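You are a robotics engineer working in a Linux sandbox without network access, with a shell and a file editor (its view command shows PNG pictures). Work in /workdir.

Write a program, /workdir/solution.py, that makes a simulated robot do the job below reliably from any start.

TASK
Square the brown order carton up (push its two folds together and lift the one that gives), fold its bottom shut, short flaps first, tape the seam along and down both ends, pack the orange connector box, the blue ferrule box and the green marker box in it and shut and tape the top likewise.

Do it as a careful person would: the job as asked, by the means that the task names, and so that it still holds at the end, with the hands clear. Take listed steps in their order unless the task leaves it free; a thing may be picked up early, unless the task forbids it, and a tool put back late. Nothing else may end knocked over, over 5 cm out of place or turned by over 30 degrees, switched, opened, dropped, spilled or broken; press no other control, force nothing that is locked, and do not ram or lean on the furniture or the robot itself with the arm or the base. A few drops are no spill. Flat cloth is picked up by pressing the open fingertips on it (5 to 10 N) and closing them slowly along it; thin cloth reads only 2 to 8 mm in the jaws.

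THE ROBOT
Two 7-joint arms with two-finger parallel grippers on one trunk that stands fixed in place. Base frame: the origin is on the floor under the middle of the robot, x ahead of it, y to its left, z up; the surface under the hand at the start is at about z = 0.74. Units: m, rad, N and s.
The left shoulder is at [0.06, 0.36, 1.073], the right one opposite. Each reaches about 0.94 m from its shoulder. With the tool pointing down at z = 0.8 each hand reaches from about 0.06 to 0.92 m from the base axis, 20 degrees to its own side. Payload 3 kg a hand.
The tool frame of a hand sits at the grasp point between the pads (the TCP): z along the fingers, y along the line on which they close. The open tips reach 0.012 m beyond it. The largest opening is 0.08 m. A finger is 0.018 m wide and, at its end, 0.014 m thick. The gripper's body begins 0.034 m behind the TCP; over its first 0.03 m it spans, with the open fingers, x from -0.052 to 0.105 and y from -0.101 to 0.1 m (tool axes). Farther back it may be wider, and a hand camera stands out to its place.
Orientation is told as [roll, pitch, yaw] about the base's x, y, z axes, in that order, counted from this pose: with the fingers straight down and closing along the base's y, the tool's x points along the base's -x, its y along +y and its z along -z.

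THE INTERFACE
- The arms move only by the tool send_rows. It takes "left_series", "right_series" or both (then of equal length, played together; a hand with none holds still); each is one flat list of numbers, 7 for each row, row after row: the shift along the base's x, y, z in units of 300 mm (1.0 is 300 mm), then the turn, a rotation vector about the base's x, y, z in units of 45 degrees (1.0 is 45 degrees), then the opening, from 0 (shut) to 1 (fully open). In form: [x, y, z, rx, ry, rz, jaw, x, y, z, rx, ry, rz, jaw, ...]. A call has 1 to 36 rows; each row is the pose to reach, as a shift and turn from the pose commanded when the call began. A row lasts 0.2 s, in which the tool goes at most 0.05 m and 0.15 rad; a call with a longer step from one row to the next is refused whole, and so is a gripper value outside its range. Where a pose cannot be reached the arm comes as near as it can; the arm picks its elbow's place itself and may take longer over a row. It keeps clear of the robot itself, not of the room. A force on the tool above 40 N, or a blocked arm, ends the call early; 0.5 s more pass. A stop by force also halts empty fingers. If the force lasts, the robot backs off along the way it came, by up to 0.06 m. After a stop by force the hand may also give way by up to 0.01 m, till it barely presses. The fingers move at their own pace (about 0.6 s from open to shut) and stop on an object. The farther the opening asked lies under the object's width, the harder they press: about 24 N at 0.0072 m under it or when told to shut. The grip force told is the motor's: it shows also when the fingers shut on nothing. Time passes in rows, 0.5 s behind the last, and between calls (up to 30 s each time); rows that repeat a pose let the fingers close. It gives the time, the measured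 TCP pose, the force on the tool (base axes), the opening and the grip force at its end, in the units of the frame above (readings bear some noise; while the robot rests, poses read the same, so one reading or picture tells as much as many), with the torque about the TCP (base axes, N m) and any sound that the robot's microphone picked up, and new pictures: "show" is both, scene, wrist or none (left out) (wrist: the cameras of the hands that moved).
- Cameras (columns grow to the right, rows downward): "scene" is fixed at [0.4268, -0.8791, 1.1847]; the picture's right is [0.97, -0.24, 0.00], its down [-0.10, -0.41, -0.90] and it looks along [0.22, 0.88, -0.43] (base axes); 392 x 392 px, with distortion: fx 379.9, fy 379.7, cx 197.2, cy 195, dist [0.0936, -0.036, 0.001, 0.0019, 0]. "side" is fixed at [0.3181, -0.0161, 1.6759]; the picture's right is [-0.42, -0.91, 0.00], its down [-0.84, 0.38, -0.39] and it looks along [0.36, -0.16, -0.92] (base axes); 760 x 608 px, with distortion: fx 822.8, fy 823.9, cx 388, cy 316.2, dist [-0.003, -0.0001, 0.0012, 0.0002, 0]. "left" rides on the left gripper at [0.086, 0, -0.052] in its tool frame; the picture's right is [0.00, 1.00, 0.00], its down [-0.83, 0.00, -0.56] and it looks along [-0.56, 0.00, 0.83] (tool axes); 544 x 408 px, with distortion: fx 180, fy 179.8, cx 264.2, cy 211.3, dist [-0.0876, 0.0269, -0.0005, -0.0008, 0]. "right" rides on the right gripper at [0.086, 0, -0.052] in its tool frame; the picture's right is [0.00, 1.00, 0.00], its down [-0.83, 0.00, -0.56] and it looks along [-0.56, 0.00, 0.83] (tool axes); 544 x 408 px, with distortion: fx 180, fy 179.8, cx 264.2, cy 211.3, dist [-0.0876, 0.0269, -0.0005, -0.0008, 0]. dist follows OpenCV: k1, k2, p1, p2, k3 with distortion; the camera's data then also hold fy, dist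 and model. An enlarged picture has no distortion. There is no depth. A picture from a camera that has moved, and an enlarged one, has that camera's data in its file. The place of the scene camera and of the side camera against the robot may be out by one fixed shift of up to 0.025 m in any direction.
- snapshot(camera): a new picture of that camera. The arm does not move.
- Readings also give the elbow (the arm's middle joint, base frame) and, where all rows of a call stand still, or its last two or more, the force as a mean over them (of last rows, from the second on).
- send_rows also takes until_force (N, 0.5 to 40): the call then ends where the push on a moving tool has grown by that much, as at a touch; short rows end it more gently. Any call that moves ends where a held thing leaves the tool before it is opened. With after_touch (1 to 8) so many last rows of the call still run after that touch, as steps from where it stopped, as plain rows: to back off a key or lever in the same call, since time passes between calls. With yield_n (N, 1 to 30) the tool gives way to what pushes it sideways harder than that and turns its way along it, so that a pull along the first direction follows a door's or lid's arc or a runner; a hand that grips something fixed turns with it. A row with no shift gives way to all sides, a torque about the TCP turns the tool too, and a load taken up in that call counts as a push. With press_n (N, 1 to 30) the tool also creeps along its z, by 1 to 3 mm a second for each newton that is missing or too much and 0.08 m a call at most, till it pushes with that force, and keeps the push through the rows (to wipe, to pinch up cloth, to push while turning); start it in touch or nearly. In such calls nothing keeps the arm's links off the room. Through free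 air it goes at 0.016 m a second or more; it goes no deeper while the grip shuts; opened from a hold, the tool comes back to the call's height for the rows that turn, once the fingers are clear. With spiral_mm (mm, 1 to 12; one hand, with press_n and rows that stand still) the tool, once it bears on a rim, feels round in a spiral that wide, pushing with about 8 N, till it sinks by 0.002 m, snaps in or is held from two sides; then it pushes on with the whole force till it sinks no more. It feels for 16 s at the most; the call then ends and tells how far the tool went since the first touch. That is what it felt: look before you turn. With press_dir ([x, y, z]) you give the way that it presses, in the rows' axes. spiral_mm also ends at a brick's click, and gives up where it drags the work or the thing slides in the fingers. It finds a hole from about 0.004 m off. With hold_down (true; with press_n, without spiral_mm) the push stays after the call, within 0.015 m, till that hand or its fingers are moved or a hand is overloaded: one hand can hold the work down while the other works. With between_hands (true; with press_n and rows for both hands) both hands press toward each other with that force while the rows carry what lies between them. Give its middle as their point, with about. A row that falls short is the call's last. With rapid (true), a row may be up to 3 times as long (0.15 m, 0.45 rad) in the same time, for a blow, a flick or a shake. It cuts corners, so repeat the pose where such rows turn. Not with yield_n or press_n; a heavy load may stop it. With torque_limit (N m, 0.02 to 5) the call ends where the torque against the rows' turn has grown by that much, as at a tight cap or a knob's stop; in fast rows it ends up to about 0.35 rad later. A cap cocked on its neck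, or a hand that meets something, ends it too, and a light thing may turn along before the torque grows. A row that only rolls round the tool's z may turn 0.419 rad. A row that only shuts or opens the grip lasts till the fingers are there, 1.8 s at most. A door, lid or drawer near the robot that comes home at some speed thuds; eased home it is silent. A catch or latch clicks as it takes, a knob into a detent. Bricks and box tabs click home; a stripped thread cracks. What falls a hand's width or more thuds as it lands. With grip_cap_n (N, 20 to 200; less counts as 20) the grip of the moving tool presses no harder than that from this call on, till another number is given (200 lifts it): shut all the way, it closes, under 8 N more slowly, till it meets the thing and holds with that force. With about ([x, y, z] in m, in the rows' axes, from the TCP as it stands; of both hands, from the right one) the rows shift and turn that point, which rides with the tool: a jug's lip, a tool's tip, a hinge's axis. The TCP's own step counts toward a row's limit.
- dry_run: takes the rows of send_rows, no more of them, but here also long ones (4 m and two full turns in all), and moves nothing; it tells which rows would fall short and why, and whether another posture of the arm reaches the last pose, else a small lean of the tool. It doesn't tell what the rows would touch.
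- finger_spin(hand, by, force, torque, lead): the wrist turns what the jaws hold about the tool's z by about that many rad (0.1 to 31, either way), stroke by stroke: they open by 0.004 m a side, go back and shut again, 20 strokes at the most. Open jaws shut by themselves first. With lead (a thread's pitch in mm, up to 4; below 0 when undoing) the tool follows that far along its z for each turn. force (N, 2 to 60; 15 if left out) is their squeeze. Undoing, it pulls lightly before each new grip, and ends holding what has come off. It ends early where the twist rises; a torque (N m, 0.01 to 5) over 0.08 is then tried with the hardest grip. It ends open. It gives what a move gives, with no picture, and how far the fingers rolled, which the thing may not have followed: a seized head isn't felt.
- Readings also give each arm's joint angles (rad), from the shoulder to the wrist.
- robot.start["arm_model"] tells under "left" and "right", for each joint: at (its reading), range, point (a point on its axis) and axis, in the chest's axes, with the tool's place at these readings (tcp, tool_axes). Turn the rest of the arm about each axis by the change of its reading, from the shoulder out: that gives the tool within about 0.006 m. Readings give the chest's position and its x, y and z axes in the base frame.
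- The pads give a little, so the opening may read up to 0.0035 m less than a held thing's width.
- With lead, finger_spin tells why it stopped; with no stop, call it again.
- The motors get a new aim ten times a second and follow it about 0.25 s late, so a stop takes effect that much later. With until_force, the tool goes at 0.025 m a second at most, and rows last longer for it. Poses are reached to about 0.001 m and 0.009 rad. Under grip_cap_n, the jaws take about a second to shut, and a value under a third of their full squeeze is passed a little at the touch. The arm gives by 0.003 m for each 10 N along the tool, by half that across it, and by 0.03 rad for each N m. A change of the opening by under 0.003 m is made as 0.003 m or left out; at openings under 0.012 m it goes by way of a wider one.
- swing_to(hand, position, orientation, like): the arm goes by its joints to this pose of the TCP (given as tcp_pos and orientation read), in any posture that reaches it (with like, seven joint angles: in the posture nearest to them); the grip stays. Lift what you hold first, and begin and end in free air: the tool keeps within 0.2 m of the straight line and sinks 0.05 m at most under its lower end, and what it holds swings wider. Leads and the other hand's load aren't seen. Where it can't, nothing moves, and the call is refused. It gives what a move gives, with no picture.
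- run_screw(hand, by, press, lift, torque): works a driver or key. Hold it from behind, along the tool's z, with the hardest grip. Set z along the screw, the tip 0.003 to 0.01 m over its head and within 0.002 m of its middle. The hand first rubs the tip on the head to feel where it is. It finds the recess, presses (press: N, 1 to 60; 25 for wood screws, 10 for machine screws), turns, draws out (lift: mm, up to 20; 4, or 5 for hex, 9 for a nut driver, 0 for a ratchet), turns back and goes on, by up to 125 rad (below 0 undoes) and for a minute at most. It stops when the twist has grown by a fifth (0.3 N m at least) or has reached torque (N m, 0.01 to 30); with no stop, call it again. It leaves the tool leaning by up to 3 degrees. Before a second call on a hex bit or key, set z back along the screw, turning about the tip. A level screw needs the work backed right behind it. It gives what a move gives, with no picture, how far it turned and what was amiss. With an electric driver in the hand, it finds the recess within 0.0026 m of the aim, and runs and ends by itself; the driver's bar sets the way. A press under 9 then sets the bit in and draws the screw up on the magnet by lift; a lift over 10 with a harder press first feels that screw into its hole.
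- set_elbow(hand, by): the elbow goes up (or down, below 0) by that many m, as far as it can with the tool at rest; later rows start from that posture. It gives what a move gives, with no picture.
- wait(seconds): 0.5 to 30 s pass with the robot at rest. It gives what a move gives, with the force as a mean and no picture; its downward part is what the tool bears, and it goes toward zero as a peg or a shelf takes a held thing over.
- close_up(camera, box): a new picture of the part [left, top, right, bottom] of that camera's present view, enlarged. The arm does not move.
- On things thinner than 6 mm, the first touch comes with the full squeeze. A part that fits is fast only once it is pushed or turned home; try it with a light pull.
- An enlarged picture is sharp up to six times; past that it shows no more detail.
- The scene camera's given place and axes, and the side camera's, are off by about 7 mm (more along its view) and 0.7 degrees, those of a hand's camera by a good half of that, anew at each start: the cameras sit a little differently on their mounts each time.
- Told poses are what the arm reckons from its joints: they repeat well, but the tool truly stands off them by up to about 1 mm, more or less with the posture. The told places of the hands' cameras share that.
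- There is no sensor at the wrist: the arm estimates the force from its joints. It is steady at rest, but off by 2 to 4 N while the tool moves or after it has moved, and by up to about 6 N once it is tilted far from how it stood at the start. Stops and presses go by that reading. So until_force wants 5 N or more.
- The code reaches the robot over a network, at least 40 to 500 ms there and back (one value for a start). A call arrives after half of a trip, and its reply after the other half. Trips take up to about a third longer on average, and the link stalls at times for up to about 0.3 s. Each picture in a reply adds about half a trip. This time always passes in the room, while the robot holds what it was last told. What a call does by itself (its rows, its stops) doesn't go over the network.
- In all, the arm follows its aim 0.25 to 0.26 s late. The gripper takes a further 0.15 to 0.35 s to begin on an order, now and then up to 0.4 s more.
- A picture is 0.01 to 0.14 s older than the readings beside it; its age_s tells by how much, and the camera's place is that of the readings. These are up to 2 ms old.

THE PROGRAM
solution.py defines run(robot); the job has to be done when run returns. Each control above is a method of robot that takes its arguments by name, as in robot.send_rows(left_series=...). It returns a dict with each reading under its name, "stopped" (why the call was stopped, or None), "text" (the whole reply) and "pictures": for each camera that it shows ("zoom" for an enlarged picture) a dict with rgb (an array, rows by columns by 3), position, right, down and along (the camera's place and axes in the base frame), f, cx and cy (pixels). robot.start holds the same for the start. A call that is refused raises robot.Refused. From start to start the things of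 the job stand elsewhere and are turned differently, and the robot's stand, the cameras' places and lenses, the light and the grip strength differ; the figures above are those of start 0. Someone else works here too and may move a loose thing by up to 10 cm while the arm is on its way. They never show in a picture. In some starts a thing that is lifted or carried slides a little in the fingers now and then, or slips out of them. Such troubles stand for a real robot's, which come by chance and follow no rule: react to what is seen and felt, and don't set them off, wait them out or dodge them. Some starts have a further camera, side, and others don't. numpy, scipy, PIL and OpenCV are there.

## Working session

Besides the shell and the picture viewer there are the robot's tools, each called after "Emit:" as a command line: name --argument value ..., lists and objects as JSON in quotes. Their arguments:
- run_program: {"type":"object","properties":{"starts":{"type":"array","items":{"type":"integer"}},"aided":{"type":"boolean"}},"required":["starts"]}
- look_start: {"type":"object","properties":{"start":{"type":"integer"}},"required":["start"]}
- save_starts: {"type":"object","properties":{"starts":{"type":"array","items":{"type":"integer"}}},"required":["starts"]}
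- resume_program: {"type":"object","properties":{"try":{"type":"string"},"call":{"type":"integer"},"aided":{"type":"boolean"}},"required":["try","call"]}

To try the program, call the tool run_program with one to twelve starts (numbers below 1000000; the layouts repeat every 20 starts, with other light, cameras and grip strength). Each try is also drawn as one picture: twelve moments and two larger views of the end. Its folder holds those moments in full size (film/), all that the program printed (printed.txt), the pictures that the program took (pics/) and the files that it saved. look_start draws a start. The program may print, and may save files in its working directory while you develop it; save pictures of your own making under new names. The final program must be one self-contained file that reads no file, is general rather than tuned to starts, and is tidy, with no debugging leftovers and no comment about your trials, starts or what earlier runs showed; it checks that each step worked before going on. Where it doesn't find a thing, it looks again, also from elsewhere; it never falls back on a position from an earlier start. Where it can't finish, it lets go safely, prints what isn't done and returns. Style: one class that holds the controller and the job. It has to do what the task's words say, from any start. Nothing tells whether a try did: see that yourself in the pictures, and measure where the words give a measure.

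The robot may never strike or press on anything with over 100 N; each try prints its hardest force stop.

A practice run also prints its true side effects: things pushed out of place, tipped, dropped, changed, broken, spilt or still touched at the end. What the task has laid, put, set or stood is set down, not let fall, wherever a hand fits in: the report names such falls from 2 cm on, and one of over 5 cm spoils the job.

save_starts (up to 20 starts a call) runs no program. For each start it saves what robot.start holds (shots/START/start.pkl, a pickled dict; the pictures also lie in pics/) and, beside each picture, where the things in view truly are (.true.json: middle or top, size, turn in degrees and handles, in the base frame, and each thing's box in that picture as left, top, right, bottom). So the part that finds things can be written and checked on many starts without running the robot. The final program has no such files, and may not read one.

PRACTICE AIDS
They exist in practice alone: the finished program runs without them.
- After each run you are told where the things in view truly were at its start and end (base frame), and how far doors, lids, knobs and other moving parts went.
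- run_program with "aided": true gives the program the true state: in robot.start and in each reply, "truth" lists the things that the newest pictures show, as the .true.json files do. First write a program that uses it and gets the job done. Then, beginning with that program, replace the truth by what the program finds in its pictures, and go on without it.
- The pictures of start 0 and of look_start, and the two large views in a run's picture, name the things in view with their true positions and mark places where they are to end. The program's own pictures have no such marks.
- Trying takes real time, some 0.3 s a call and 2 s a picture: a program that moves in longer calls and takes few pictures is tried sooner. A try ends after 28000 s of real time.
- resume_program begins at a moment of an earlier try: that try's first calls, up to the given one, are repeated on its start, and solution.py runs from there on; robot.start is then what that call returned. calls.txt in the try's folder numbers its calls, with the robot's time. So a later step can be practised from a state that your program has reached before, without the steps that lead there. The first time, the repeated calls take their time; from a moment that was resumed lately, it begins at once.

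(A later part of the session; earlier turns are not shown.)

```bash
cd /workdir; cat dev/p9.py
```

```text
TABLE=.74
HS=('left','right')
def wrap(a,m=360): return (a+m/2)%m-m/2
def lean(n,alpha,w=-Z,cam=-1):
    "fingers along w, tipped by alpha toward n; cam=-1: camera on the side away from n"
    a=np.radians(alpha); return frame(n*np.sin(a)+w*np.cos(a),cam*(n*np.cos(a)-w*np.sin(a)))
def edge(p,R,side=-1): return (p-R@A(.009*side,0,.012),R)
class Job(Bot):
    def look(s,n=None,cam='scene'):
        n0=s.n; W=('carton left wall','carton right wall','carton back wall')
        for c in[cam]+[c for c in('side','scene','left','right') if c!=cam]:
            s.snap(c,n if c==cam else None)
            if '/mock/' in os.getcwd() or all(s.truth.get(k,{'n':-1})['n']>=n0 for k in W): break
        print('   ',n,s.angles(),[s.truth[k]['centre'] for k in W if k in s.truth])
    def expect(s,x,y,th=None):
        if '/mock/' in os.getcwd():
            s.truth['carton']=dict(s.truth['carton'],centre=[x,y,.742],yaw=-90)
            if th: s.truth['carton left wall']=dict(s.truth['carton left wall'],now=th)
    def park(s):
        for name,x in(('green marker box',.80),('orange connector box',.715),('blue ferrule box',.63)):
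            for _ in range(4):
                t=s.truth[name]; h=t['size'][2]; yaw=wrap(t['yaw']+60,180)-60
                p=A(*t['centre'][:2],TABLE+h-.014); q=A(x,.32,p[2]+.001)
                s.go('left',(p+Z*.07,down(yaw),1)); s.snap('left'); t=s.truth[name]; yaw=wrap(t['yaw']+60,180)-60; p=A(*t['centre'][:2],p[2])
                s.go('left',(p+Z*.07,down(yaw),1),(p,None,1),(p,None,0))
                if s.last['left_grip_width']<.02: s.go('left',(p+Z*.15,None,1)); s.snap('left'); continue
                try: s.go('left',(p+Z*.05,None),(q+Z*.05,down(-90)),(q+Z*.01,None),(q,None),(q,None,1),(q+Z*.07,None)); break
                except Slip: s.go('left',(s.p['left']+Z*.1,None,1)); s.snap('left')
    def drag(s,x,y):
        c=s.truth['carton']; yaw=c['yaw']; C=A(*c['centre'][:2],TABLE)+rz(yaw)@A(.08,0,0); goal=A(x,y,TABLE); turn=wrap(-90-yaw)
        def pose(k,z):
            d=rz(yaw+turn*k)@A(.15,0,0); m=C+(goal-C)*k+Z*(z+.012)
            return (m-d,lean(A(0,-1,0),0),0),(m+d,lean(A(0,1,0),0),0)
        def both(*ks,**kw): ps=[pose(*k) for k in ks]; s.go2([p[0] for p in ps],[p[1] for p in ps],**kw)
        both((0,.08)); both((0,.02)); both((0,.012),(0,.007),step=.004); s.st('press')
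        both((.5,.007),(1,.007),step=.012); s.st('dragged'); both((1,.06)); s.look('a0'); s.expect(x,y+.08)
    def square(s):
        c=s.truth['carton']; O=A(*c['centre'][:2],TABLE); Rc=rz(c['yaw']); u=Rc[:,0]
        def PL(a,z,t): return edge(O+u*a+Z*z,lean(u,t))
        def PR(a,z,t): return edge(O+u*a+Z*z,lean(-u,t))
        def arc(th,d,dz,t): a=np.radians(th); return PR(.11+.16*np.cos(a)-d,.003+.16*np.sin(a)-dz,t)
        s.go2([PL(-.125,.06,0)+(1,)],[PR(.285,.06,0)+(1,)])
        s.go2([PL(-.12,.015,8),PL(-.12,.0037,8)+(None,3)],[PR(.28,.015,8),PR(.28,.008,8)+(None,3)],step=.03)
        s.go2([PL(-.105,.0037,8)],[PR(.263,.008,8)],step=.003); s.st('sq')
        s.go('right',arc(8,.007,0,8),arc(15,.005,.001,8),arc(25,.002,.002,8),arc(35,0,.003,8),arc(45,-.002,.004,8),step=0.01); s.st('th45')
        s.go2([PL(-.108,.009,20)+(None,5),PL(-.110,.014,35)+(None,4),PL(-.110,.014,35)+(None,4)],[arc(60,-.003,.005,0)+(None,5),arc(75,-.004,.006,-8)+(None,4),arc(88,-.005,.006,-17)+(None,4)]); s.st('88'); s.look('a1')
        s.go('left',PL(-.20,.04,35),PL(-.30,.16,20))
        s.go('right',arc(100,-.005,.005,-17),arc(115,-.005,.005,-17),arc(126,-.005,.005,-17),step=.012); s.st('124'); s.look()
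        s.go('right',arc(115,-.012,.001,-17),arc(100,-.012,.001,-17),arc(85,-.012,.001,-17),arc(70,-.012,.001,-10),arc(60,-.03,-.04,0),step=0.015); s.look('a2'); s.expect(.47,.08,70)

    def carry(s,M,way,step=.02,astep=.1,**kw):
        "way: list of (shift, rotation) of the middle M from now"
        rows=[];p,R=np.zeros(3),np.eye(3)
        for p1,R1 in way:
            d=rv(R1@R.T); n=max(1,int(np.ceil(max(np.linalg.norm(p1-p)/step,np.linalg.norm(d)/astep))))
            rows+=[(p+(p1-p)*i/n,Rot.from_rotvec(d*i/n).as_matrix()@R) for i in range(1,n+1)]; p,R=p1,R1
        a={h+'_series':[float(x) for p,R in rows for x in(*(p/.3),*(rv(R)/(np.pi/4)),s.j[h])] for h in HS}
        if '/mock/' in os.getcwd():
            return s.rows({h:[(M+p+R@(s.p[h]-M),R@s.R[h],s.j[h]) for p,R in rows] for h in HS})
        r=s.take(s.r.send_rows(**a,about=[float(x) for x in M-s.pos('right')],**kw)); s.n+=1
        if r['stopped']: print('  stop',r['stopped'])
        for h in HS: s.sync(h)
    def wall(s,k): return A(*s.truth['carton %s wall'%k]['centre'])
    def tube(s):
        l,r,b=s.wall('left'),s.wall('right'),s.wall('back'); C=(l+r)/2; u=unit((r-l)*A(1,1,0)); w=unit((b-C)*A(1,1,0)); return C,u,w
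    def fake(s,C,u,w):
        if '/mock/' in os.getcwd():
            for k,p in(('left',C-u*.112),('right',C+u*.112),('back',C+w*.082)): s.truth['carton %s wall'%k]=dict(s.truth['carton %s wall'%k],centre=list(p))
    def tip(s):
        s.fake(A(.47,.03,.817),A(0,-1,0),Z)
        C,u,_=s.tube(); M=A(C[0],C[1],TABLE+.09); r0=45
        def pose(M,half,roll,u=u,al=77):
            w=rot(u,roll)@-Z
            return [edge(M-n*half,lean(n,al,w,1),1)+(1,) for n in(u,-u)]
        def both(*ks,**kw): ps=[pose(*k) for k in ks]; s.go2([p[0] for p in ps],[p[1] for p in ps],**kw)
        s.go2([(M-u*.22+Z*.16,down(0))],[(M+u*.22+Z*.16,down(0))])
        both((M+Z*.06,.19,50,u,60)); both((M,.16,r0)); both((M,.135,r0),step=.015); both((M,.110,r0),step=.005); s.st('squeeze'); s.look('b0')
        G=A(.5,.06,TABLE+.1315); D=G-M
        s.carry(M,[(Z*.04,rot(u,0)),(Z*.08,rot(u,-30)),(D/2+Z*.06,rot(u,-60)),(D+Z*.02,rot(u,-90)),(D+Z*.004,rot(u,-90))],step=.02,astep=.1,between_hands=True,press_n=15); s.st('turned'); s.look('b1')
        both((G,.109,r0-90),(G,.125,r0-90),step=.003); s.look('b2'); both((G,.17,r0-90),(G+Z*.1,.21,0,u,50)); s.look('b3'); s.fake(G,u,A(.92,-.38,0))
    def shorts(s):
        s.free(); C,u,w=s.tube(); C[2]=TABLE+.177
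        def P(n,a,r,beta=12,off=.010):
            a=np.radians(a); b=np.radians(beta); z=n*np.sin(b)-Z*np.cos(b); R=frame(z,A(-1,0,0)-u*(u@A(-1,0,0))); y=R[:,1]*np.sign(R[:,1]@n)
            tip=C-n*.112+n*(r*np.sin(a)-off*np.cos(a))+Z*(r*np.cos(a)+off*np.sin(a))
            return (tip-y*.047-z*.004,R,1)
        def both(*ks,**kw): s.go2([P(u,*k) for k in ks],[P(-u,*k) for k in ks],**kw)
        both((-30,.1),(-15,.06)); both((0,.06),(30,.058),(60,.05),(90,.045),(110,.042),(130,.04,6),(150,.037,3),(160,.035,0),(168,.035,0),step=.008); s.st('o168'); s.look('d0','side')
        both((140,.035,3),(100,.04,8),(70,.04),(30,.05),(0,.11),step=.015); s.look('d1','side')
    def free(s):
        for h in HS: s.sync(h)
    def turn(s):
        s.free(); C,u,w=s.tube(); yaw=np.degrees(np.arctan2(u[1],u[0])); P=C+w*.082; P[2]=TABLE+.261-.018
        s.go2([(A(.47,.3,1.1),None)],[(A(.45,-.3,1.1),down(0))]); s.swing('left',A(.5,.2,1.1),down(-45),like=[0,0,0,2.3,0,.9,-.8]); print(s.q('left'))
        s.go('left',(P+Z*.06,down(yaw),.6),(P,None),(P,None,0)); s.st('pinch')
        G=A(.5,.07,C[2]); turn=-yaw
        s.go('left',(P+Z*.003,None),*[(C+(G-C)*k+rz(turn*k)@(P-C)+Z*.003,down(yaw+turn*k)) for k in(.25,.5,.75,1)],astep=.1)
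        s.go('left',(s.p['left']-Z*.003,None),(None,None,.6),(s.p['left']+Z*.06,None),(A(.5,.25,1.06),None)); s.look('c1','side'); s.fake(G,A(1,0,0),A(0,1,0))
    def longs(s,top=.181):
        C,u,w=s.tube(); C[2]=TABLE+top; w=np.cross(Z,u); w*=-np.sign(w[1])
        def P(n,a,r,off=.0135):
            a=np.radians(a); R=lean(n,40)
            return (C-n*.082+n*(r*np.sin(a)-off*np.cos(a))+Z*(r*np.cos(a)+off*np.sin(a))-R[:,2]*.003,R,1)
        def both(*ks,**kw): s.go2([P(w,*k) for k in ks],[P(-w,*k) for k in ks],**kw)
        both((-40,.11),(-20,.06)); both((0,.06),(20,.06),(40,.058),(60,.056),(75,.055),(90,.055),step=.01); s.st('long'); s.look('f0','side')
        both((60,.056),(30,.06),(0,.12),step=.02); s.look('f1','side')
    def G(s,g,a,z):
        t=np.radians(g); m=s.m; nose=m*np.cos(t)+Z*np.sin(t); y=m*np.sin(t)-Z*np.cos(t); Rg=np.c_[nose,y,np.cross(nose,y)]
        return (s.T+m*a+Z*z+Rg@(GRIP-ROLLER),Rg@TG)
    def see(s,n):
        s.st(n); p=s.r.start['pictures']
        s.snap('scene',n,boxfor(p['scene'],cube(s.T,A(.17,.08,.12)))); print('   ',s.angles(),s.wall('back'),[k for k in s.truth if 'tape' in k])
    def fetch(s):
        at=A(.5,-.42,1.0)
        for _ in range(4):
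            s.go('right',(A(.5,-.3,1.08),down(180*0),.6),(at,None)); s.snap('right')
            g=s.truth.get('blue tape gun',dict(centre=[.55,-.5,.77],yaw=0)); pg=A(*g['centre']); Rg=rz(g['yaw'])
            s.go('right',(pg+Rg@GRIP+Z*.08,Rg@TG),(pg+Rg@GRIP,Rg@TG),(None,None,0)); s.st('gun','right'); s.gun=getattr(s,'gun',(pg,Rg))
            try:
                s.go('right',(s.p['right']+Z*.04,None),step=.025); p,R2=s.G(-75,-.16,.03)
                s.go('right',(A(.58,-.3,.82),None),(A(.6,-.27,1.0),None),(p+A(0,-.2,0),R2),(p,R2),s.G(-75,-.15,-.06),step=.04,astep=.12); return
            except Slip: at=s.p['right']*A(1,1,0)+Z*1.05; s.go('right',(at,None,.6))
    def hold(s,top):
        C,u,w=s.tube(); s.T=A(C[0],C[1],TABLE+top); s.m=m=u*-np.sign(u[0]); R=lean(-m,25,cam=1)
        def L(a,z,j): return (s.T+m*a+Z*(z+.014),R,j)
        s.L=L
        s.go('right',(A(.5,-.3,1.05),down(0))); s.go('left',L(.08,.09,1),L(.08,.045,1)); s.go('left',L(.08,.02,.85),L(.08,.005,.7),L(.08,-.003,.6),step=.006); s.see('h0')
    def heard(s,w): return any(w in l for l in s.last['text'].split('\n') if l.startswith('heard'))
    def tape(s,tag):
        L=s.L; s.fetch()
        def mv(*ks,step=.005,astep=.08,log=True):
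            s.go('right',*[s.G(*k) for k in ks],step=step,astep=astep); e=rv(s.ori('right')@s.R['right'].T)[1]
            if log: s.st('%s rot%.1f'%(ks[-1],np.degrees(e)),'right')
        mv((-75,-.13,-.06),step=.01,log=False)
        for deep in(-.119,-.115,-.109,-.102):
            mv((-75,deep,-.06),step=.003); mv((-75,-.120,-.055),(-75,-.120,-.035))
            if s.heard('rip') or '/mock/' in os.getcwd(): break
            mv((-75,-.13,-.04),(-75,-.13,-.06),step=.01,log=False)
        mv((-75,-.121,-.012),(-75,-.126,0),(-74,-.122,.011),(-72,-.112,.015),(-70,-.104,.0105)); mv((-70,-.07,.0105),step=.008); mv((-70,-.01,.0105),step=.008)
        Rl=lean(A(0,-1,0),45)
        s.go('left',L(.09,.05,.6),(s.T+A(-.08,.14,.1),Rl),(s.T+A(0,.09,.04),Rl,0))
        s.go('left',(s.T+A(0,.075,.022),Rl),(s.T+A(0,.075,.009),Rl),step=.005); s.st('left','left')
        mv((-70,.105,.0105),step=.008); mv((-80,.116,.014),(-110,.125,.011),(-140,.129,0),(-155,.127,-.008),astep=.12)
        mv((-155,.122,-.016),(-155,.122,-.06)); mv((-140,.122,-.06),(-130,.123,-.06),astep=.05); print('cut',s.heard('snap'))
        mv((-130,.15,-.06),step=.01,log=False); mv((-100,.17,.04),step=.03,astep=.12,log=False); s.go('left',(s.T+A(0,.12,.06),None),(A(.5,.3,1.1),down(-45),1))
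        pg,Rg=s.gun
        s.go('right',(A(.4,-.22,1.08),None),(A(.5,-.35,.95),Rg@TG),(pg+Rg@GRIP+Z*.04,None),astep=.12); s.go('right',(pg+Rg@GRIP+Z*.002,None),step=.01); s.st('back','right')
        s.go('right',(None,None,.6),(s.p['right']+Z*.1,None),(A(.5,-.3,1.1),down(0),1)); s.look(tag+'0','side'); s.look(tag+'1'); print(s.truth['blue tape gun'])
    def grasp(s,M,u,half,roll,al=77):
        w=rot(u,roll)@-Z
        return [edge(M-n*half,lean(n,al,w,1),1)+(1,) for n in(u,-u)]
    def over(s):
        C,u,_=s.tube(); u=u*np.sign(u[0]); n=np.cross(u,Z)
        def both(*ks,**kw): ps=[s.grasp(k[0],n,*k[1:]) for k in ks]; s.go2([p[0] for p in ps],[p[1] for p in ps],**kw)
        M=A(C[0],C[1],TABLE+.125)
        s.go2([(M-n*.2+Z*.16,down(0))],[(M+n*.2+Z*.16,down(0))])
        both((M+Z*.05,.16,50,60),(M,.13,45),(M,.105,45)); both((M,.081,45),step=.005); s.st('squeeze')
        D=Z*(.1145-.125)
        s.carry(M,[(Z*.03,rot(n,0)),(Z*.06,rot(n,-30)),(Z*.05,rot(n,-60)),(D+Z*.02,rot(n,-90)),(D+Z*.004,rot(n,-90))],between_hands=True,press_n=12); s.st('turned'); G=M+D
        both((G,.080,-45),(G,.1,-45),step=.004); s.free(); s.look('m0')
        M=G-u*.012+Z*.015
        both((G+Z*.02,.11,-45),(M+Z*.02,.11,90),(M,.10,90)); both((M,.081,90),step=.005); s.st('squeeze')
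        G=A(.5,.07,TABLE+.184-.125+.012)+u*.015; D=G-M
        s.carry(M,[(Z*.03,rot(n,0)),(Z*.05,rot(n,-30)),(D/2+Z*.06,rot(n,-60)),(D+Z*.02,rot(n,-90)),(D+Z*.004,rot(n,-90))],between_hands=True,press_n=12); s.st('turned')
        both((G,.080,0),(G,.1,0),step=.004); s.free(); both((G,.13,0),(G+Z*.16,.2,0,50)); s.look('m1'); s.fake(A(.5,.07,.79),u,n)
    def reset(s):
        s.go2([(A(.47,.3,1.1),None)],[(A(.47,-.25,1.1),None)])
        s.swing('left',A(.5,.27,1.1),down(-90),like=[0,0,0,2.3,0,.9,-1.4]); s.swing('right',A(.5,-.15,1.1),down(90),like=[0,0,0,2.3,0,.9,1.4])
    def axes(s,z):
        C,u,_=s.tube(); u=u*np.sign(u[0]); C[2]=TABLE+z; return C,u,np.cross(Z,u)
    def splay(s):
        C,u,v=s.axes(.104)
        def P(n,a,r,off=.0125,half=.082,dz=0):
            a=np.radians(a); R=lean(n,15)
            return (C+Z*dz-n*half+n*(r*np.sin(a)+off*np.cos(a))+Z*(r*np.cos(a)-off*np.sin(a)),R,1)
        def both(*ks,**kw): s.go2([P(-v,*k) for k in ks],[P(v,*k) for k in ks],**kw)
        both((0,.125,.028),(0,.066,.028)); both((0,.066),(-20,.065),(-45,.06),(-70,.058),(-92,.058),step=.01); s.st('splay'); both((-60,.06),(-30,.08),(0,.14),step=.02); s.look('n0','side')
        def both(*ks,**kw): s.go2([P(-u,*k,half=.112,dz=-.004) for k in ks],[P(u,*k,half=.112,dz=-.004) for k in ks],**kw)
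        s.go2([(C+u*.1+v*.15+Z*.16,P(-u,0,0)[1]@rot(Z,30),1)],[(C-u*.1-v*.15+Z*.16,P(u,0,0)[1],1)])
        both((0,.13,.028),(0,.066,.028)); both((0,.066,.0125),(-20,.065,.0125),(-45,.06,.0125),(-70,.058,.0125),(-92,.058,.0125),step=.01); s.st('splay'); both((-60,.06,.0125),(-30,.08,.0125),(0,.14,.0125),step=.02)
        s.go2([(A(.62,.25,1.02),down(-135)),(A(.65,.3,1.),down(-90))],[(A(.45,-.3,1.05),down(0))]); s.look('n1','side')
    def pack(s):
        for name,gam,ut,zt in(('green marker box',30,.06,.049),('blue ferrule box',-25,-.05,.053),('orange connector box',0,.003,.054)):
            C,u,v=s.axes(0)
            for _ in range(3):
                t=s.truth[name]; p=A(*t['centre'][:2],TABLE+t['size'][2]-.002)
                s.go('left',(p+Z*.1,down(-90),1)); s.snap('left'); t=s.truth[name]; p=A(*t['centre'][:2],p[2]); d=rz(wrap(t['yaw']-90,180)+90)@A(1,0,0); R=lean(d,17,cam=1)
                s.go('left',(p+Z*.05,R,.85),(p,None),(None,None,0)); s.st(name,'left')
                R=rot(v,-gam)@lean(v,17,cam=1); q=C+u*ut+v*.005+Z*zt
                try:
                    s.go('left',(p+Z*.05,None),(A(p[0],p[1]-.03,TABLE+.22),None),(q*A(1,1,0)+Z*(TABLE+.22),R),(q+Z*.04,None))
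                    s.go('left',(q+Z*.02,None),step=.008); s.st('-20','left'); s.go('left',(q,None),step=.005); s.st('put','left'); s.snap('scene','p'+name[0],boxfor(s.r.start['pictures']['scene'],cube(C+Z*.12,A(.2,.1,.12)))); break
                except Slip: s.go('left',(s.p['left']*A(1,1,0)+Z*1.05,None,1)); s.snap('left')
            s.go('left',(None,None,s.last['left_grip_width']/.08+.13)); s.go('left',(q-R[:,2]*.02,None),(q+Z*.18,None),(A(.62,.25,1.),down(-90),1),step=.03); s.look('q'+name[0],'side'); print(s.truth[name]['centre'],s.truth[name]['yaw'])
    def close(s):
        C,u,v=s.axes(.100)
        def P(n,a,r,beta=12,off=.010):
            a=np.radians(a); b=np.radians(beta); z=n*np.sin(b)-Z*np.cos(b); R=frame(z,v*-(n@u)); y=R[:,1]*np.sign(R[:,1]@n)
            tip=C-n*.112+n*(r*np.sin(a)-off*np.cos(a))+Z*(r*np.cos(a)+off*np.sin(a))
            return (tip-y*.047-z*.004,R,1)
        def both(*ks,**kw): s.go2([P(-u,*k) for k in ks],[P(u,*k) for k in ks],**kw)
        both((-40,.15),(-62,.10)); both((-55,.075),(-40,.066),(-20,.062),(0,.06),(30,.058),(60,.05),(90,.045),(110,.043),(125,.042),step=.008); s.st('125'); s.look('r0','side')
        both((100,.04),(70,.045),(30,.05),(0,.12),step=.015); s.look('r1','side')
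        C=C+Z*.004; R=frame(-Z,v)
        def Q(n,a,r,off=.0135):
            a=np.radians(a); R=lean(n,40)
            return (C-n*.082+n*(r*np.sin(a)-off*np.cos(a))+Z*(r*np.cos(a)+off*np.sin(a))-R[:,2]*.003,R,1)
        up=[(-72,.062),(-45,.06),(-20,.06),(0,.06),(20,.06),(40,.058),(60,.056)]
        s.go2([(C+v*.045+Z*.12,R,1),(C+v*.045+Z*.06,R,1)],[(C-v*.2-u*.1+Z*.14,None),Q(v,-50,.15),Q(v,-75,.11)])
        s.go('left',(C+v*.045+Z*.008,R),step=.008); s.st('both'); s.look('r2','side')
        s.go('right',*[Q(v,*k) for k in up],Q(v,72,.055),step=.008); s.st('A'); s.look('r3','side')
        s.go('left',(C+v*.06+Z*.09,None),Q(-v,-50,.15),Q(-v,-75,.11)); s.look('r4','side')
        s.go('left',*[Q(-v,*k) for k in up],Q(-v,72,.055),step=.008); s.go2([Q(-v,90,.055)],[Q(v,90,.055)],step=.008); s.st('B'); s.look('r5','side')
        s.go2([Q(-v,*k) for k in((60,.056),(30,.06),(0,.12))],[Q(v,*k) for k in((60,.056),(30,.06),(0,.12))],step=.02); s.look('r6','side')
GRIP=A(-.044,-.017,-.002); ROLLER=A(.14,-.05,0); TG=frame([0,0,-1],[-1,0,0])
def run(robot):
    b=Job(robot)
    b.park(); b.drag(.47,0); b.square(); b.tip(); b.shorts(); b.turn(); b.longs(); b.hold(.183); b.tape('k'); b.over(); b.reset(); b.splay(); b.pack(); b.close()
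```

View /workdir/start0/pics/000_side.png

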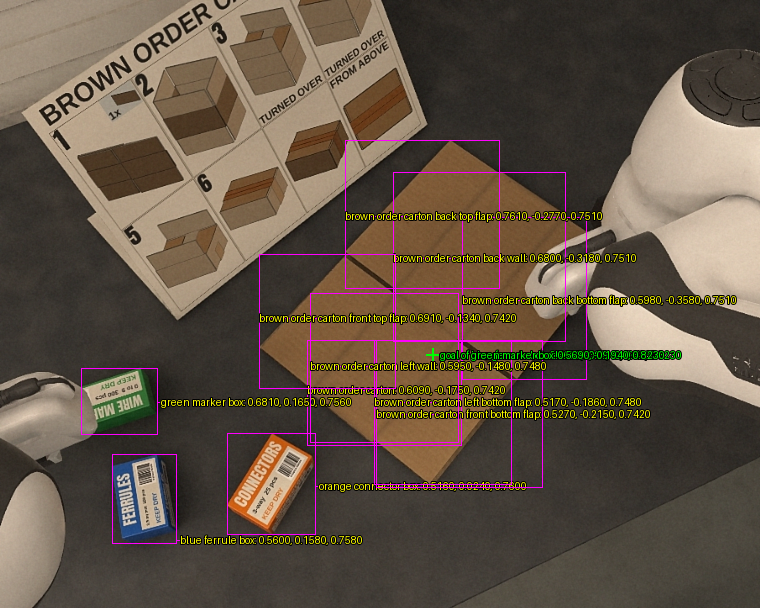

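View /workdir/m_side.png

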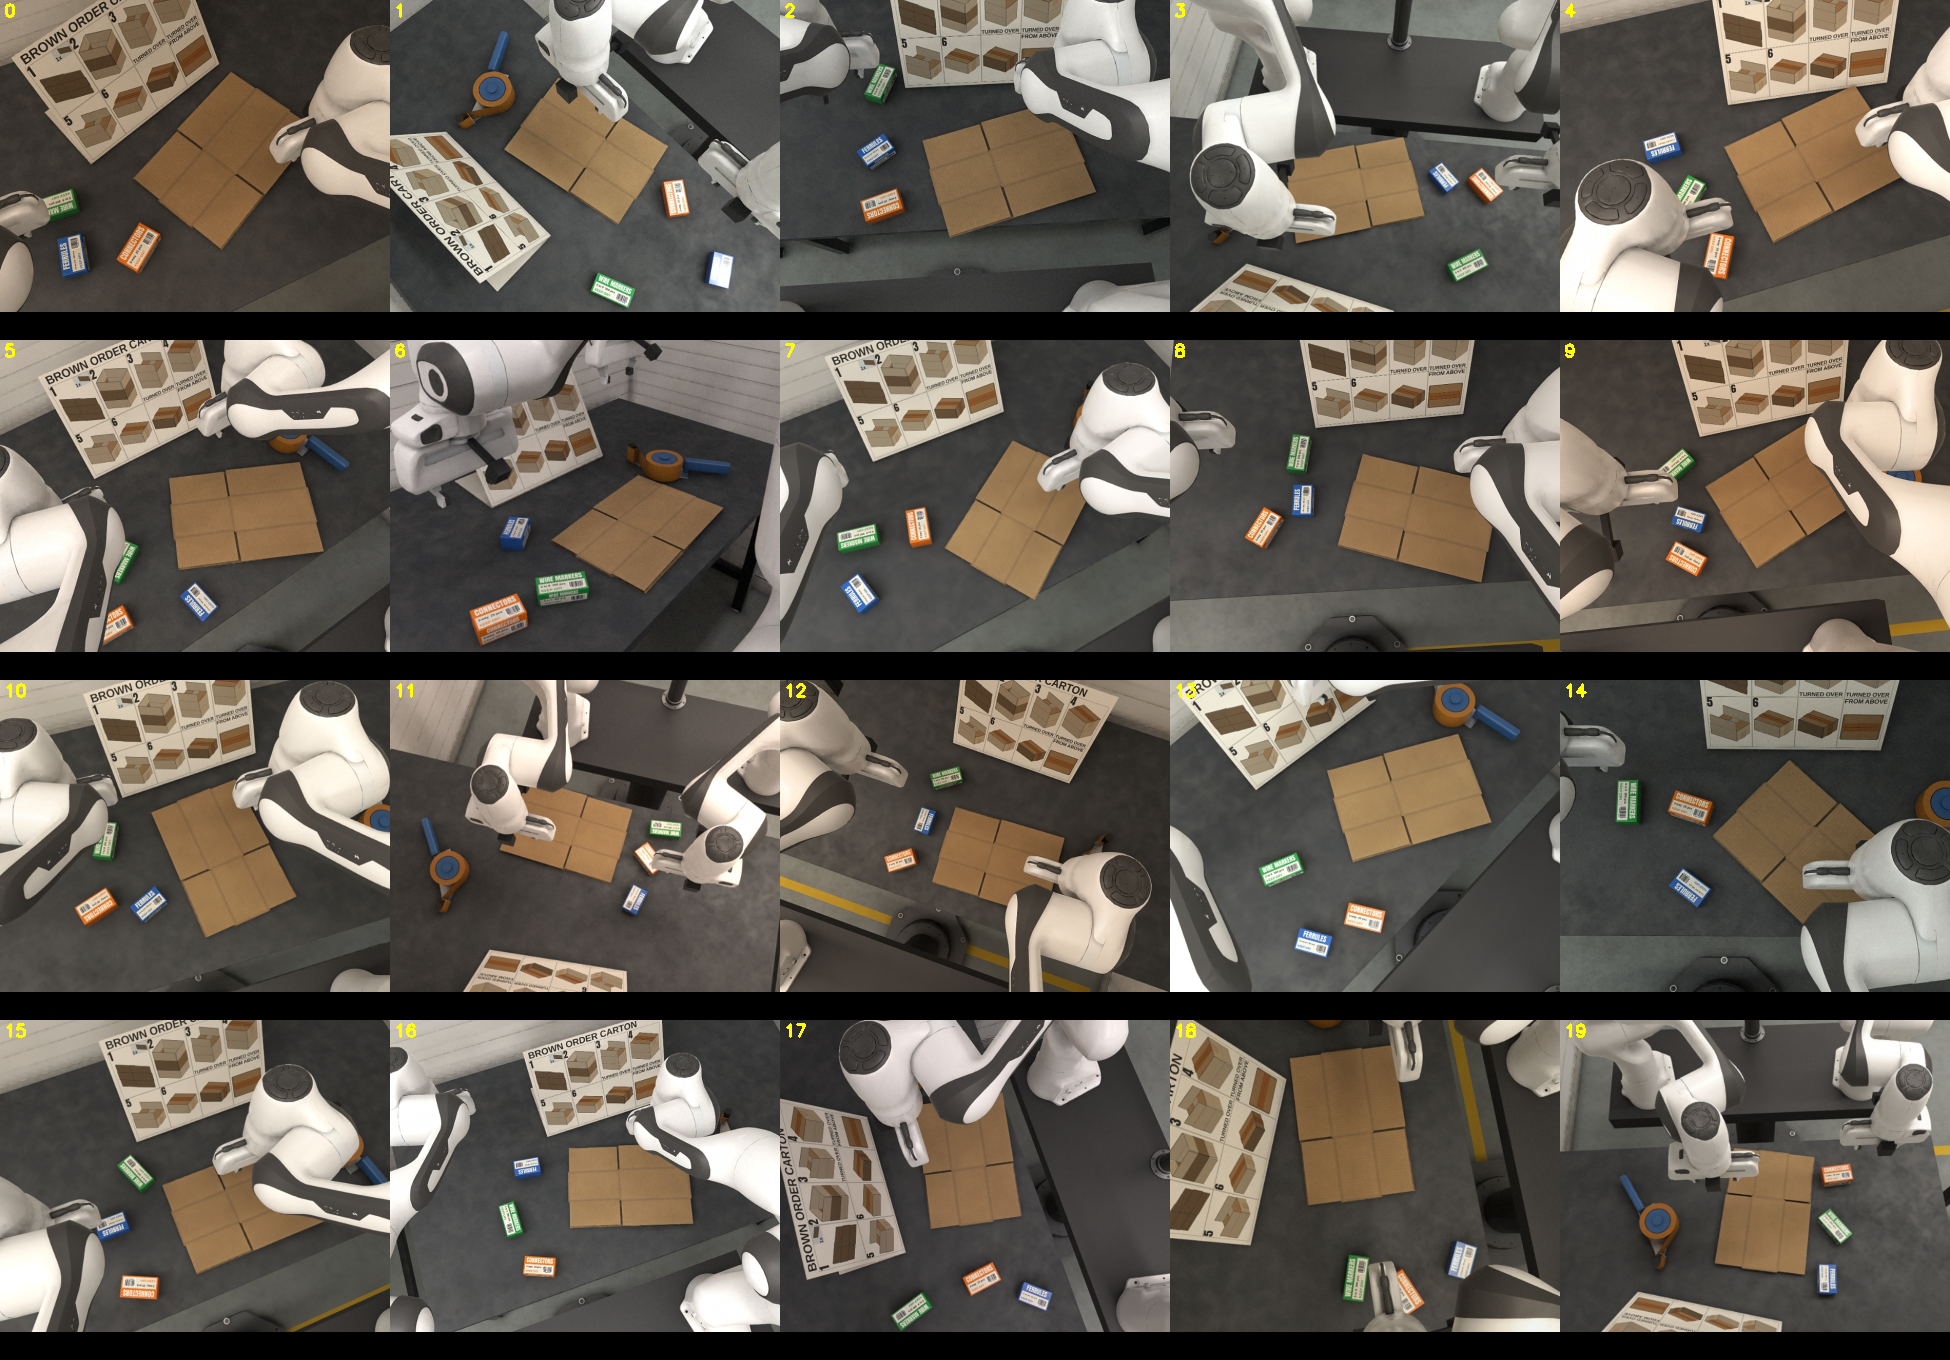

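```bash
cd /workdir; cat dev/kin.py; cat dev/s0.py; cat dev/mock.py; cat dev/replay.py; cat dev/lay.py; python dev/lay.py
```

```text
import numpy as np, pickle, glob, sys
sys.path.insert(0,'/workdir/dev')
from scipy.spatial.transform import Rotation as Rot
exec(open('/workdir/dev/base.py').read().split('_print=print')[0])
S=pickle.load(open('/workdir/shots/18/start.pkl','rb'))
CH=np.array([0,0,1.073])
def rod(a,t):
    K=np.array([[0,-a[2],a[1]],[a[2],0,-a[0]],[-a[1],a[0],0]]); return np.eye(3)+np.sin(t)*K+(1-np.cos(t))*K@K
class Arm:
    def __init__(s,h):
        m=S['arm_model'][h]; s.h=h
        s.q0=np.array(m['at']); s.lim=np.array(m['range']); s.P=np.array(m['point'])+CH; s.ax=np.array([unit(a) for a in m['axis']])
        s.tcp=np.array(m['tcp'])+CH; s.T=np.array(m['tool_axes']).T
    def fk(s,q):
        R=np.eye(3); t=np.zeros(3); P=[];AX=[]
        for i in range(7):
            p=R@s.P[i]+t; a=R@s.ax[i]; P.append(p); AX.append(a)
            Ri=rod(a,q[i]-s.q0[i]); R=Ri@R; t=Ri@(t-p)+p
        return R@s.tcp+t,R@s.T,np.array(P),np.array(AX)
    def ik(s,p,R,q,it=40,ns=0.):
        q=q.copy()
        for k in range(it):
            pp,RR,P,AX=s.fk(q); e=np.r_[p-pp,rv(R@RR.T)*.3]
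            if np.abs(e).max()<2e-4 and k>1: break
            J=np.r_[np.cross(AX,pp-P).T,AX.T*.3]
            w=np.ones(7)
            for _ in range(3):
                Jw=J*w; Ji=Jw.T@np.linalg.inv(Jw@Jw.T+1e-4*np.eye(6)); dq=w*(Ji@e)
                if ns:
                    m=np.minimum(q-s.lim[:,0],s.lim[:,1]-q); g=np.sign(s.lim.mean(1)-q)*np.maximum(0,.5-m)
                    dq+=ns*w*((np.eye(7)-Ji@Jw)@g)
                bad=((q+dq<s.lim[:,0])|(q+dq>s.lim[:,1]))&(w>0)
                if not bad.any(): break
                w[bad]=0
            q=np.clip(q+dq*min(1,.3/max(1e-9,np.abs(dq).max())),s.lim[:,0],s.lim[:,1])
        return q,np.linalg.norm(e)
    def path(s,q,wps,ns=.1):
        out=[];worst=0
        for p1,R1 in wps:
            p,R=s.fk(q)[:2]; d=rv(R1@R.T); n=int(max(np.linalg.norm(p1-p)/.04,np.linalg.norm(d)/.14))+1; worst=0;mm=9
            for i in range(1,n+1):
                q,e=s.ik(p+(p1-p)*i/n,Rot.from_rotvec(d*i/n).as_matrix()@R,q,ns=ns); worst=max(worst,e); mm=min(mm,s.margin(q))
            out.append((q,worst,mm))
        return out
    def margin(s,q): return np.minimum(q-s.lim[:,0],s.lim[:,1]-q).min()
    def sols(s,p,R,n=30,seed=0):
        rng=np.random.default_rng(seed); out=[]
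        for i in range(n):
            q,e=s.ik(p,R,rng.uniform(s.lim[:,0],s.lim[:,1])*.6+.4*s.q0,it=80,ns=.3)
            if e<1e-3: out.append(q)
        return sorted(out,key=lambda q:-s.margin(q))
ARM={h:Arm(h) for h in('left','right')}
if __name__=='__main__':
    prev=None
    for i in range(0,40):
        try: n,r=pickle.load(open('/workdir/runs/016_start18/rep/%d.pkl'%i,'rb'))
        except: break
        if 'left_tcp_pos' not in r: continue
        for h in('left','right'):
            q=np.array(r[h+'_joint angles']); p=np.array(r[h+'_tcp_pos']); R=Rot.from_euler('xyz',r[h+'_orientation']).as_matrix()@R0
            if prev and np.abs(q-prev[h]).max()>.02:
                qq=ARM[h].path(prev[h],[(p,R)])[0][0]
                print(i,h[0],q.round(2),(qq-q).round(2),(ARM[h].fk(q)[0]-p).round(4))
        prev={h:np.array(r[h+'_joint angles']) for h in('left','right')}
def segd(a,b,c,d):
    u=b-a;v=d-c;w=a-c;A_=u@u+1e-12;B=u@v;C=v@v+1e-12;D=u@w;E=v@w;den=A_*C-B*B
    s=np.clip((B*E-C*D)/den,0,1) if den>1e-12 else 0.; t=np.clip((B*s+E)/C,0,1); s=np.clip((B*t-D)/A_,0,1)
    return np.linalg.norm(w+s*u-t*v)
def caps(h,q):
    p,R,P,AX=ARM[h].fk(q); T=lambda *a:p+R@A(*a)
    return {'fore':(P[3],P[4],.07),'wrist':(P[4],P[6]+R[:,2]*-.107,.07),'fl':(T(0,0,-.21),T(0,0,-.11),.055),'body':(T(0,-.08,-.07),T(0,.08,-.07),.035),'cam':(T(.03,0,-.09),T(.095,0,-.06),.02),'fing':(T(0,-.04,0),T(0,.04,0),.012)}
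def gap(ql,qr):
    L,Rr=caps('left',ql),caps('right',qr)
    return min((segd(a[0],a[1],b[0],b[1])-a[2]-b[2],i,j) for i,a in L.items() for j,b in Rr.items())
CAM=A(0.086,0,-0.052); CAMDIR=A(-0.56,0,0.83)
import warnings; warnings.simplefilter("ignore")
from kin import *
TABLE=.74
GRIP=A(-.040,-.017,-.002); ROLLER=A(.14,-.05,0); TG=frame([0,0,-1],[-1,0,0])
def lean(n,alpha,w=-Z,cam=-1):
    a=np.radians(alpha); return frame(n*np.sin(a)+w*np.cos(a),cam*(n*np.cos(a)-w*np.sin(a)))
def G(T,m,g,a,z):
    t=np.radians(g); nose=m*np.cos(t)+Z*np.sin(t); y=m*np.sin(t)-Z*np.cos(t); Rg=np.c_[nose,y,np.cross(nose,y)]
    return (T+m*a+Z*z+Rg@(GRIP-ROLLER),Rg@TG)
def leaf(p):
    d=9
    for x0,y1 in((.62,.03),(.70,.16)):
        h=p[2]-TABLE; a=(x0+.5*h-p[0])/1.118; 
        if h>.265: a=np.hypot(max(0,x0+.133-p[0]),h-.265) if x0+.133-p[0]<2*(h-.265) else a
        b=p[1]-y1
        d=min(d,np.hypot(a,b) if a>0 and b>0 else max(a,b))
    return d
def balls(h,q,gun):
    out=[]
    for k,(a,b,r) in caps(h,q).items(): out+=[(a+(b-a)*t,r,k) for t in np.linspace(0,1,5)]
    if gun:
        p,R=ARM[h].fk(q)[:2]; Rg=R@TG.T
        out+=[(p+Rg@(A(*c)-GRIP),r,k) for c,r,k in(((.033,.01,0),.058,'roll'),((-.14,-.017,0),.02,'handle'),((-.09,-.017,0),.02,'handle'))]
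    return out
"""Kinematics-only stand-in: catches crashes and joint-limit trouble before a real try."""
import warnings; warnings.simplefilter("ignore")
import sys,os,json,glob,runpy,shutil,copy
sys.path.insert(0,'/workdir/dev')
from kin import *
class Refused(Exception): pass
class Mock:
    Refused=Refused
    def __init__(s,n):
        s.start=pickle.load(open('/workdir/shots/%d/start.pkl'%(n%20),'rb'))
        th={}
        for f in glob.glob('/workdir/shots/%d/pics/*.true.json'%(n%20)):
            for t in json.load(open(f))['things']: th[t['name']]=t
        s.start['truth']=list(th.values()); s.load(s.start); s.pics=s.start['pictures']; s.n=0
    def load(s,r):
        s.r={k:copy.copy(v) for k,v in r.items() if k not in('pictures','truth')}
        s.q={h:np.array(r[h+'_joint angles']) for h in ARM}
        s.pose={h:(np.array(r[h+'_tcp_pos']),Rot.from_euler('xyz',r[h+'_orientation']).as_matrix()@R0) for h in ARM}
    def out(s,dt=0,pics={}):
        s.r['t']+=dt; s.r['text']=''; s.r['stopped']=None; s.n+=1
        for h in ARM:
            p,R=s.pose[h]; s.r[h+'_tcp_pos']=list(p); s.r[h+'_orientation']=list(Rot.from_matrix(R@R0.T).as_euler('xyz')); s.r[h+'_joint angles']=list(s.q[h])
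        return dict(s.r,pictures=pics)
    def send_rows(s,dry=False,**kw):
        ser={h:np.array(kw[h+'_series']).reshape(-1,7) for h in ARM if h+'_series' in kw}; n=len(next(iter(ser.values())))
        if dry: return s.out()
        assert n<=36; base=dict(s.pose); worst={h:(9,0) for h in ser}; near=9
        for i in range(n):
            for h,rows in ser.items():
                r=rows[i]; p=base[h][0]+r[:3]*.3; R=Rot.from_rotvec(r[3:6]*np.pi/4).as_matrix()@base[h][1]
                assert np.linalg.norm(p-s.pose[h][0])<.0501 and np.linalg.norm(rv(R@s.pose[h][1].T))<.1501 and 0<=r[6]<=1,'row too long'
                s.q[h],e=ARM[h].ik(p,R,s.q[h],ns=.1); s.pose[h]=(p,R); s.r[h+"_grip_width"]=max(r[6]*.08,.022)
                m=ARM[h].margin(s.q[h]) if e<1e-3 else -e
                if m<worst[h][0]: worst[h]=(m,i,s.q[h].round(2),p.round(3))
            g=gap(s.q['left'],s.q['right'])
            if g[0]<near: near=g[0]; who=g[1:]
        for h,w in worst.items():
            if w[0]<.15: sys.stdout.write('MOCK call %d %s margin %.2f row %d q %s p %s\n'%(s.n+1,h,*w))
        if near<.015: sys.stdout.write('MOCK call %d arms gap %.3f %s\n'%(s.n+1,near,who))
        return s.out(n*.2+.8)
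    def dry_run(s,**kw): return s.out()
    def swing_to(s,hand,position,orientation,like=None):
        R=Rot.from_euler('xyz',orientation).as_matrix()@R0; p=np.array(position)
        q,e=ARM[hand].ik(p,R,np.array(like) if like else s.q[hand],it=100,ns=.1); s.q[hand]=q; s.pose[hand]=(p,R)
        if e>1e-3: sys.stdout.write('MOCK swing fails\n')
        return s.out(3)
    def set_elbow(s,**kw): return s.out(2)
    def wait(s,seconds): return s.out(seconds)
    def pic(s,c):
        p=dict(s.pics.get(c,s.pics['scene']))
        if c in ARM:
            t,R=s.pose[c]; p.update(position=t+R@CAM,right=R[:,1],down=R@A(-.83,0,-.56),along=R@CAMDIR)
        return p
    def snapshot(s,camera): return s.out(.3,{camera:s.pic(camera)})
    def close_up(s,camera,box): return s.out(.3,{'zoom':s.pic(camera)})
for n in map(int,sys.argv[1:]):
    d='/tmp/mock/0_start%d'%n; shutil.rmtree(d,ignore_errors=True); os.makedirs(d); os.chdir(d)
    m=Mock(n); runpy.run_path('/workdir/solution.py')['run'](m); t=open('log.txt').read() if os.path.exists('log.txt') else ''
    sys.stdout.write('mock %d: calls %d, t %.0f %s\n'%(n,m.n,m.r['t'],t[t.index('Traceback'):] if 'Traceback' in t else ''))

import os as _os, pickle as _pk, time as _tm
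class _Rec:
    """Development only: records every reply; with RESUME it feeds the recorded ones back first."""
    def __init__(s,robot):
        s.rb=robot; s.Refused=robot.Refused; s.i=0; s.upto=0
        _os.makedirs('rep',exist_ok=True)
        if RESUME:
            s.src='/workdir/runs/'+RESUME[0]+'/rep/'; s.upto=RESUME[1]
            s.start=s.old(0)
        else:
            s.start=robot.start; s.put(0,('start',robot.start))
    def old(s,i):
        f=_os.path.realpath(s.src+'%d.pkl'%i); _os.symlink(f,'rep/%d.pkl'%i)
        s.name,r=_pk.load(open(f,'rb'))
        if isinstance(r,dict) and 'left_tcp_pos' in r: s.rd=r
        return r
    def put(s,i,r): _pk.dump(r,open('rep/%d.pkl'%i,'wb'))
    def __getattr__(s,name):
        def call(**kw):
            s.i+=1
            if s.i<=s.upto:
                r=s.old(s.i)
                if s.name!=name: raise RuntimeError('replay out of step at %d: %s vs %s'%(s.i,s.name,name))
                if s.i==s.upto:
                    print('======== live from here',s.i)
                    if hasattr(type(s.rb),'load'): s.rb.load(s.rd); s.rb.n=s.i
            else:
                try: r=getattr(s.rb,name)(**kw)
                except s.Refused as e: r=('refused',str(e))
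                s.put(s.i,(name,r))
            if isinstance(r,tuple): raise s.Refused(r[1])
            return r
        return call
_run=run
def run(robot):
    try: _run(_Rec(robot))
    except Exception:
        import traceback; print('Traceback',traceback.format_exc()[-700:])
import json,glob,pickle,numpy as np
for n in range(20):
    th={}
    for f in glob.glob('/workdir/shots/%d/pics/*.true.json'%n):
        for t in json.load(open(f))['things']: th[t['name'].replace('brown order ','')]=t
    S=pickle.load(open('/workdir/shots/%d/start.pkl'%n,'rb'))
    o='%2d %s '%(n,'S' if 'side' in S['pictures'] else '-')
    for k,t in th.items():
        if k in('carton',) or 'box' in k or 'gun' in k or 'leaf' in k or 'instr' in k or 'card' in k and 'centre' in t:
            if 'centre' in t: o+='%s(%.2f,%.2f,%d) '%(k[:3],t['centre'][0],t['centre'][1],t['yaw'])
    print(o)
print(list(th))
 0 S car(0.61,-0.17,-64) ora(0.52,0.02,-54) blu(0.56,0.16,-9) gre(0.68,0.17,85) blu(0.52,-0.62,23) 
 1 S car(0.45,-0.21,-78) ora(0.40,-0.02,-126) blu(0.45,0.18,-149) gre(0.68,0.03,113) 
 2 S car(0.40,-0.10,-76) ora(0.33,0.13,107) blu(0.47,0.15,-56) gre(0.67,0.14,-22) blu(0.55,-0.53,33) 
 3 S car(0.38,-0.02,-72) ora(0.37,0.29,-137) blu(0.35,0.17,-137) gre(0.60,0.23,120) car(0.79,-0.18,-101) blu(0.45,-0.42,5) 
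 4 S car(0.61,-0.18,-79) ora(0.46,0.03,154) blu(0.75,0.10,93) gre(0.61,0.07,-43) blu(0.59,-0.56,22) 
 5 S car(0.56,-0.11,-116) ora(0.45,0.24,-92) blu(0.39,0.04,10) gre(0.58,0.15,123) blu(0.61,-0.45,12) car(0.92,-0.11,-92) 
 6 S car(0.51,-0.02,-87) ora(0.52,0.33,-110) blu(0.70,0.14,-54) gre(0.49,0.20,-126) blu(0.58,-0.38,28) car(0.93,-0.11,-93) 
 7 S car(0.48,-0.12,-57) ora(0.61,0.07,-15) blu(0.51,0.27,14) gre(0.65,0.22,77) blu(0.63,-0.52,1) 
 8 S car(0.53,-0.14,-107) ora(0.49,0.18,-32) blu(0.55,0.08,-3) gre(0.69,0.09,-10) blu(0.61,-0.54,22) 
 9 S car(0.44,-0.21,-63) ora(0.32,0.00,57) blu(0.42,-0.01,67) gre(0.57,0.02,128) blu(0.44,-0.59,17) car(0.78,-0.25,-83) 
10 S car(0.42,-0.16,8) ora(0.45,0.20,109) blu(0.42,0.07,-64) gre(0.62,0.14,-21) car(0.86,-0.13,-85) 
11 S car(0.41,-0.17,-93) ora(0.45,0.03,50) blu(0.59,0.02,-14) gre(0.34,0.07,-82) blu(0.61,-0.60,36) 
12 S car(0.53,-0.12,-87) ora(0.43,0.09,-53) blu(0.57,0.07,-179) gre(0.73,0.05,-55) blu(0.56,-0.50,18) 
13 S car(0.48,-0.06,-119) ora(0.30,0.18,-148) blu(0.35,0.31,-150) gre(0.53,0.24,-112) car(0.82,-0.07,-95) blu(0.50,-0.41,7) 
14 S car(0.57,-0.20,-134) ora(0.61,0.02,-108) blu(0.43,0.01,54) gre(0.62,0.17,-179) blu(0.58,-0.56,-12) 
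15 S car(0.52,-0.05,-90) ora(0.41,0.20,65) blu(0.59,0.22,89) gre(0.70,0.11,21) 
16 S car(0.48,-0.18,-108) ora(0.31,0.08,-113) blu(0.61,0.02,81) gre(0.47,0.12,180) car(0.80,-0.28,-90) blu(0.42,-0.62,10) 
17 S car(0.39,-0.12,-100) ora(0.45,0.14,-171) blu(0.33,0.22,141) gre(0.65,0.16,18) car(0.72,-0.20,-90) blu(0.45,-0.49,-1) 
18 S car(0.55,-0.19,-91) ora(0.49,0.15,115) blu(0.34,0.10,-116) gre(0.59,0.10,-107) 
19 S ora(0.40,0.24,95) blu(0.72,0.18,-4) gre(0.57,0.22,36) blu(0.51,-0.33,30) 
['orange connector box', 'carton inside', 'blue ferrule box', 'green marker box', 'carton back bottom flap', 'carton right bottom flap', 'carton left top flap', 'carton back wall', 'carton front top flap', 'carton front bottom flap', 'carton left bottom flap', 'carton right wall', 'blue tape gun', 'carton left wall', 'carton back top flap', 'carton right top flap']
```

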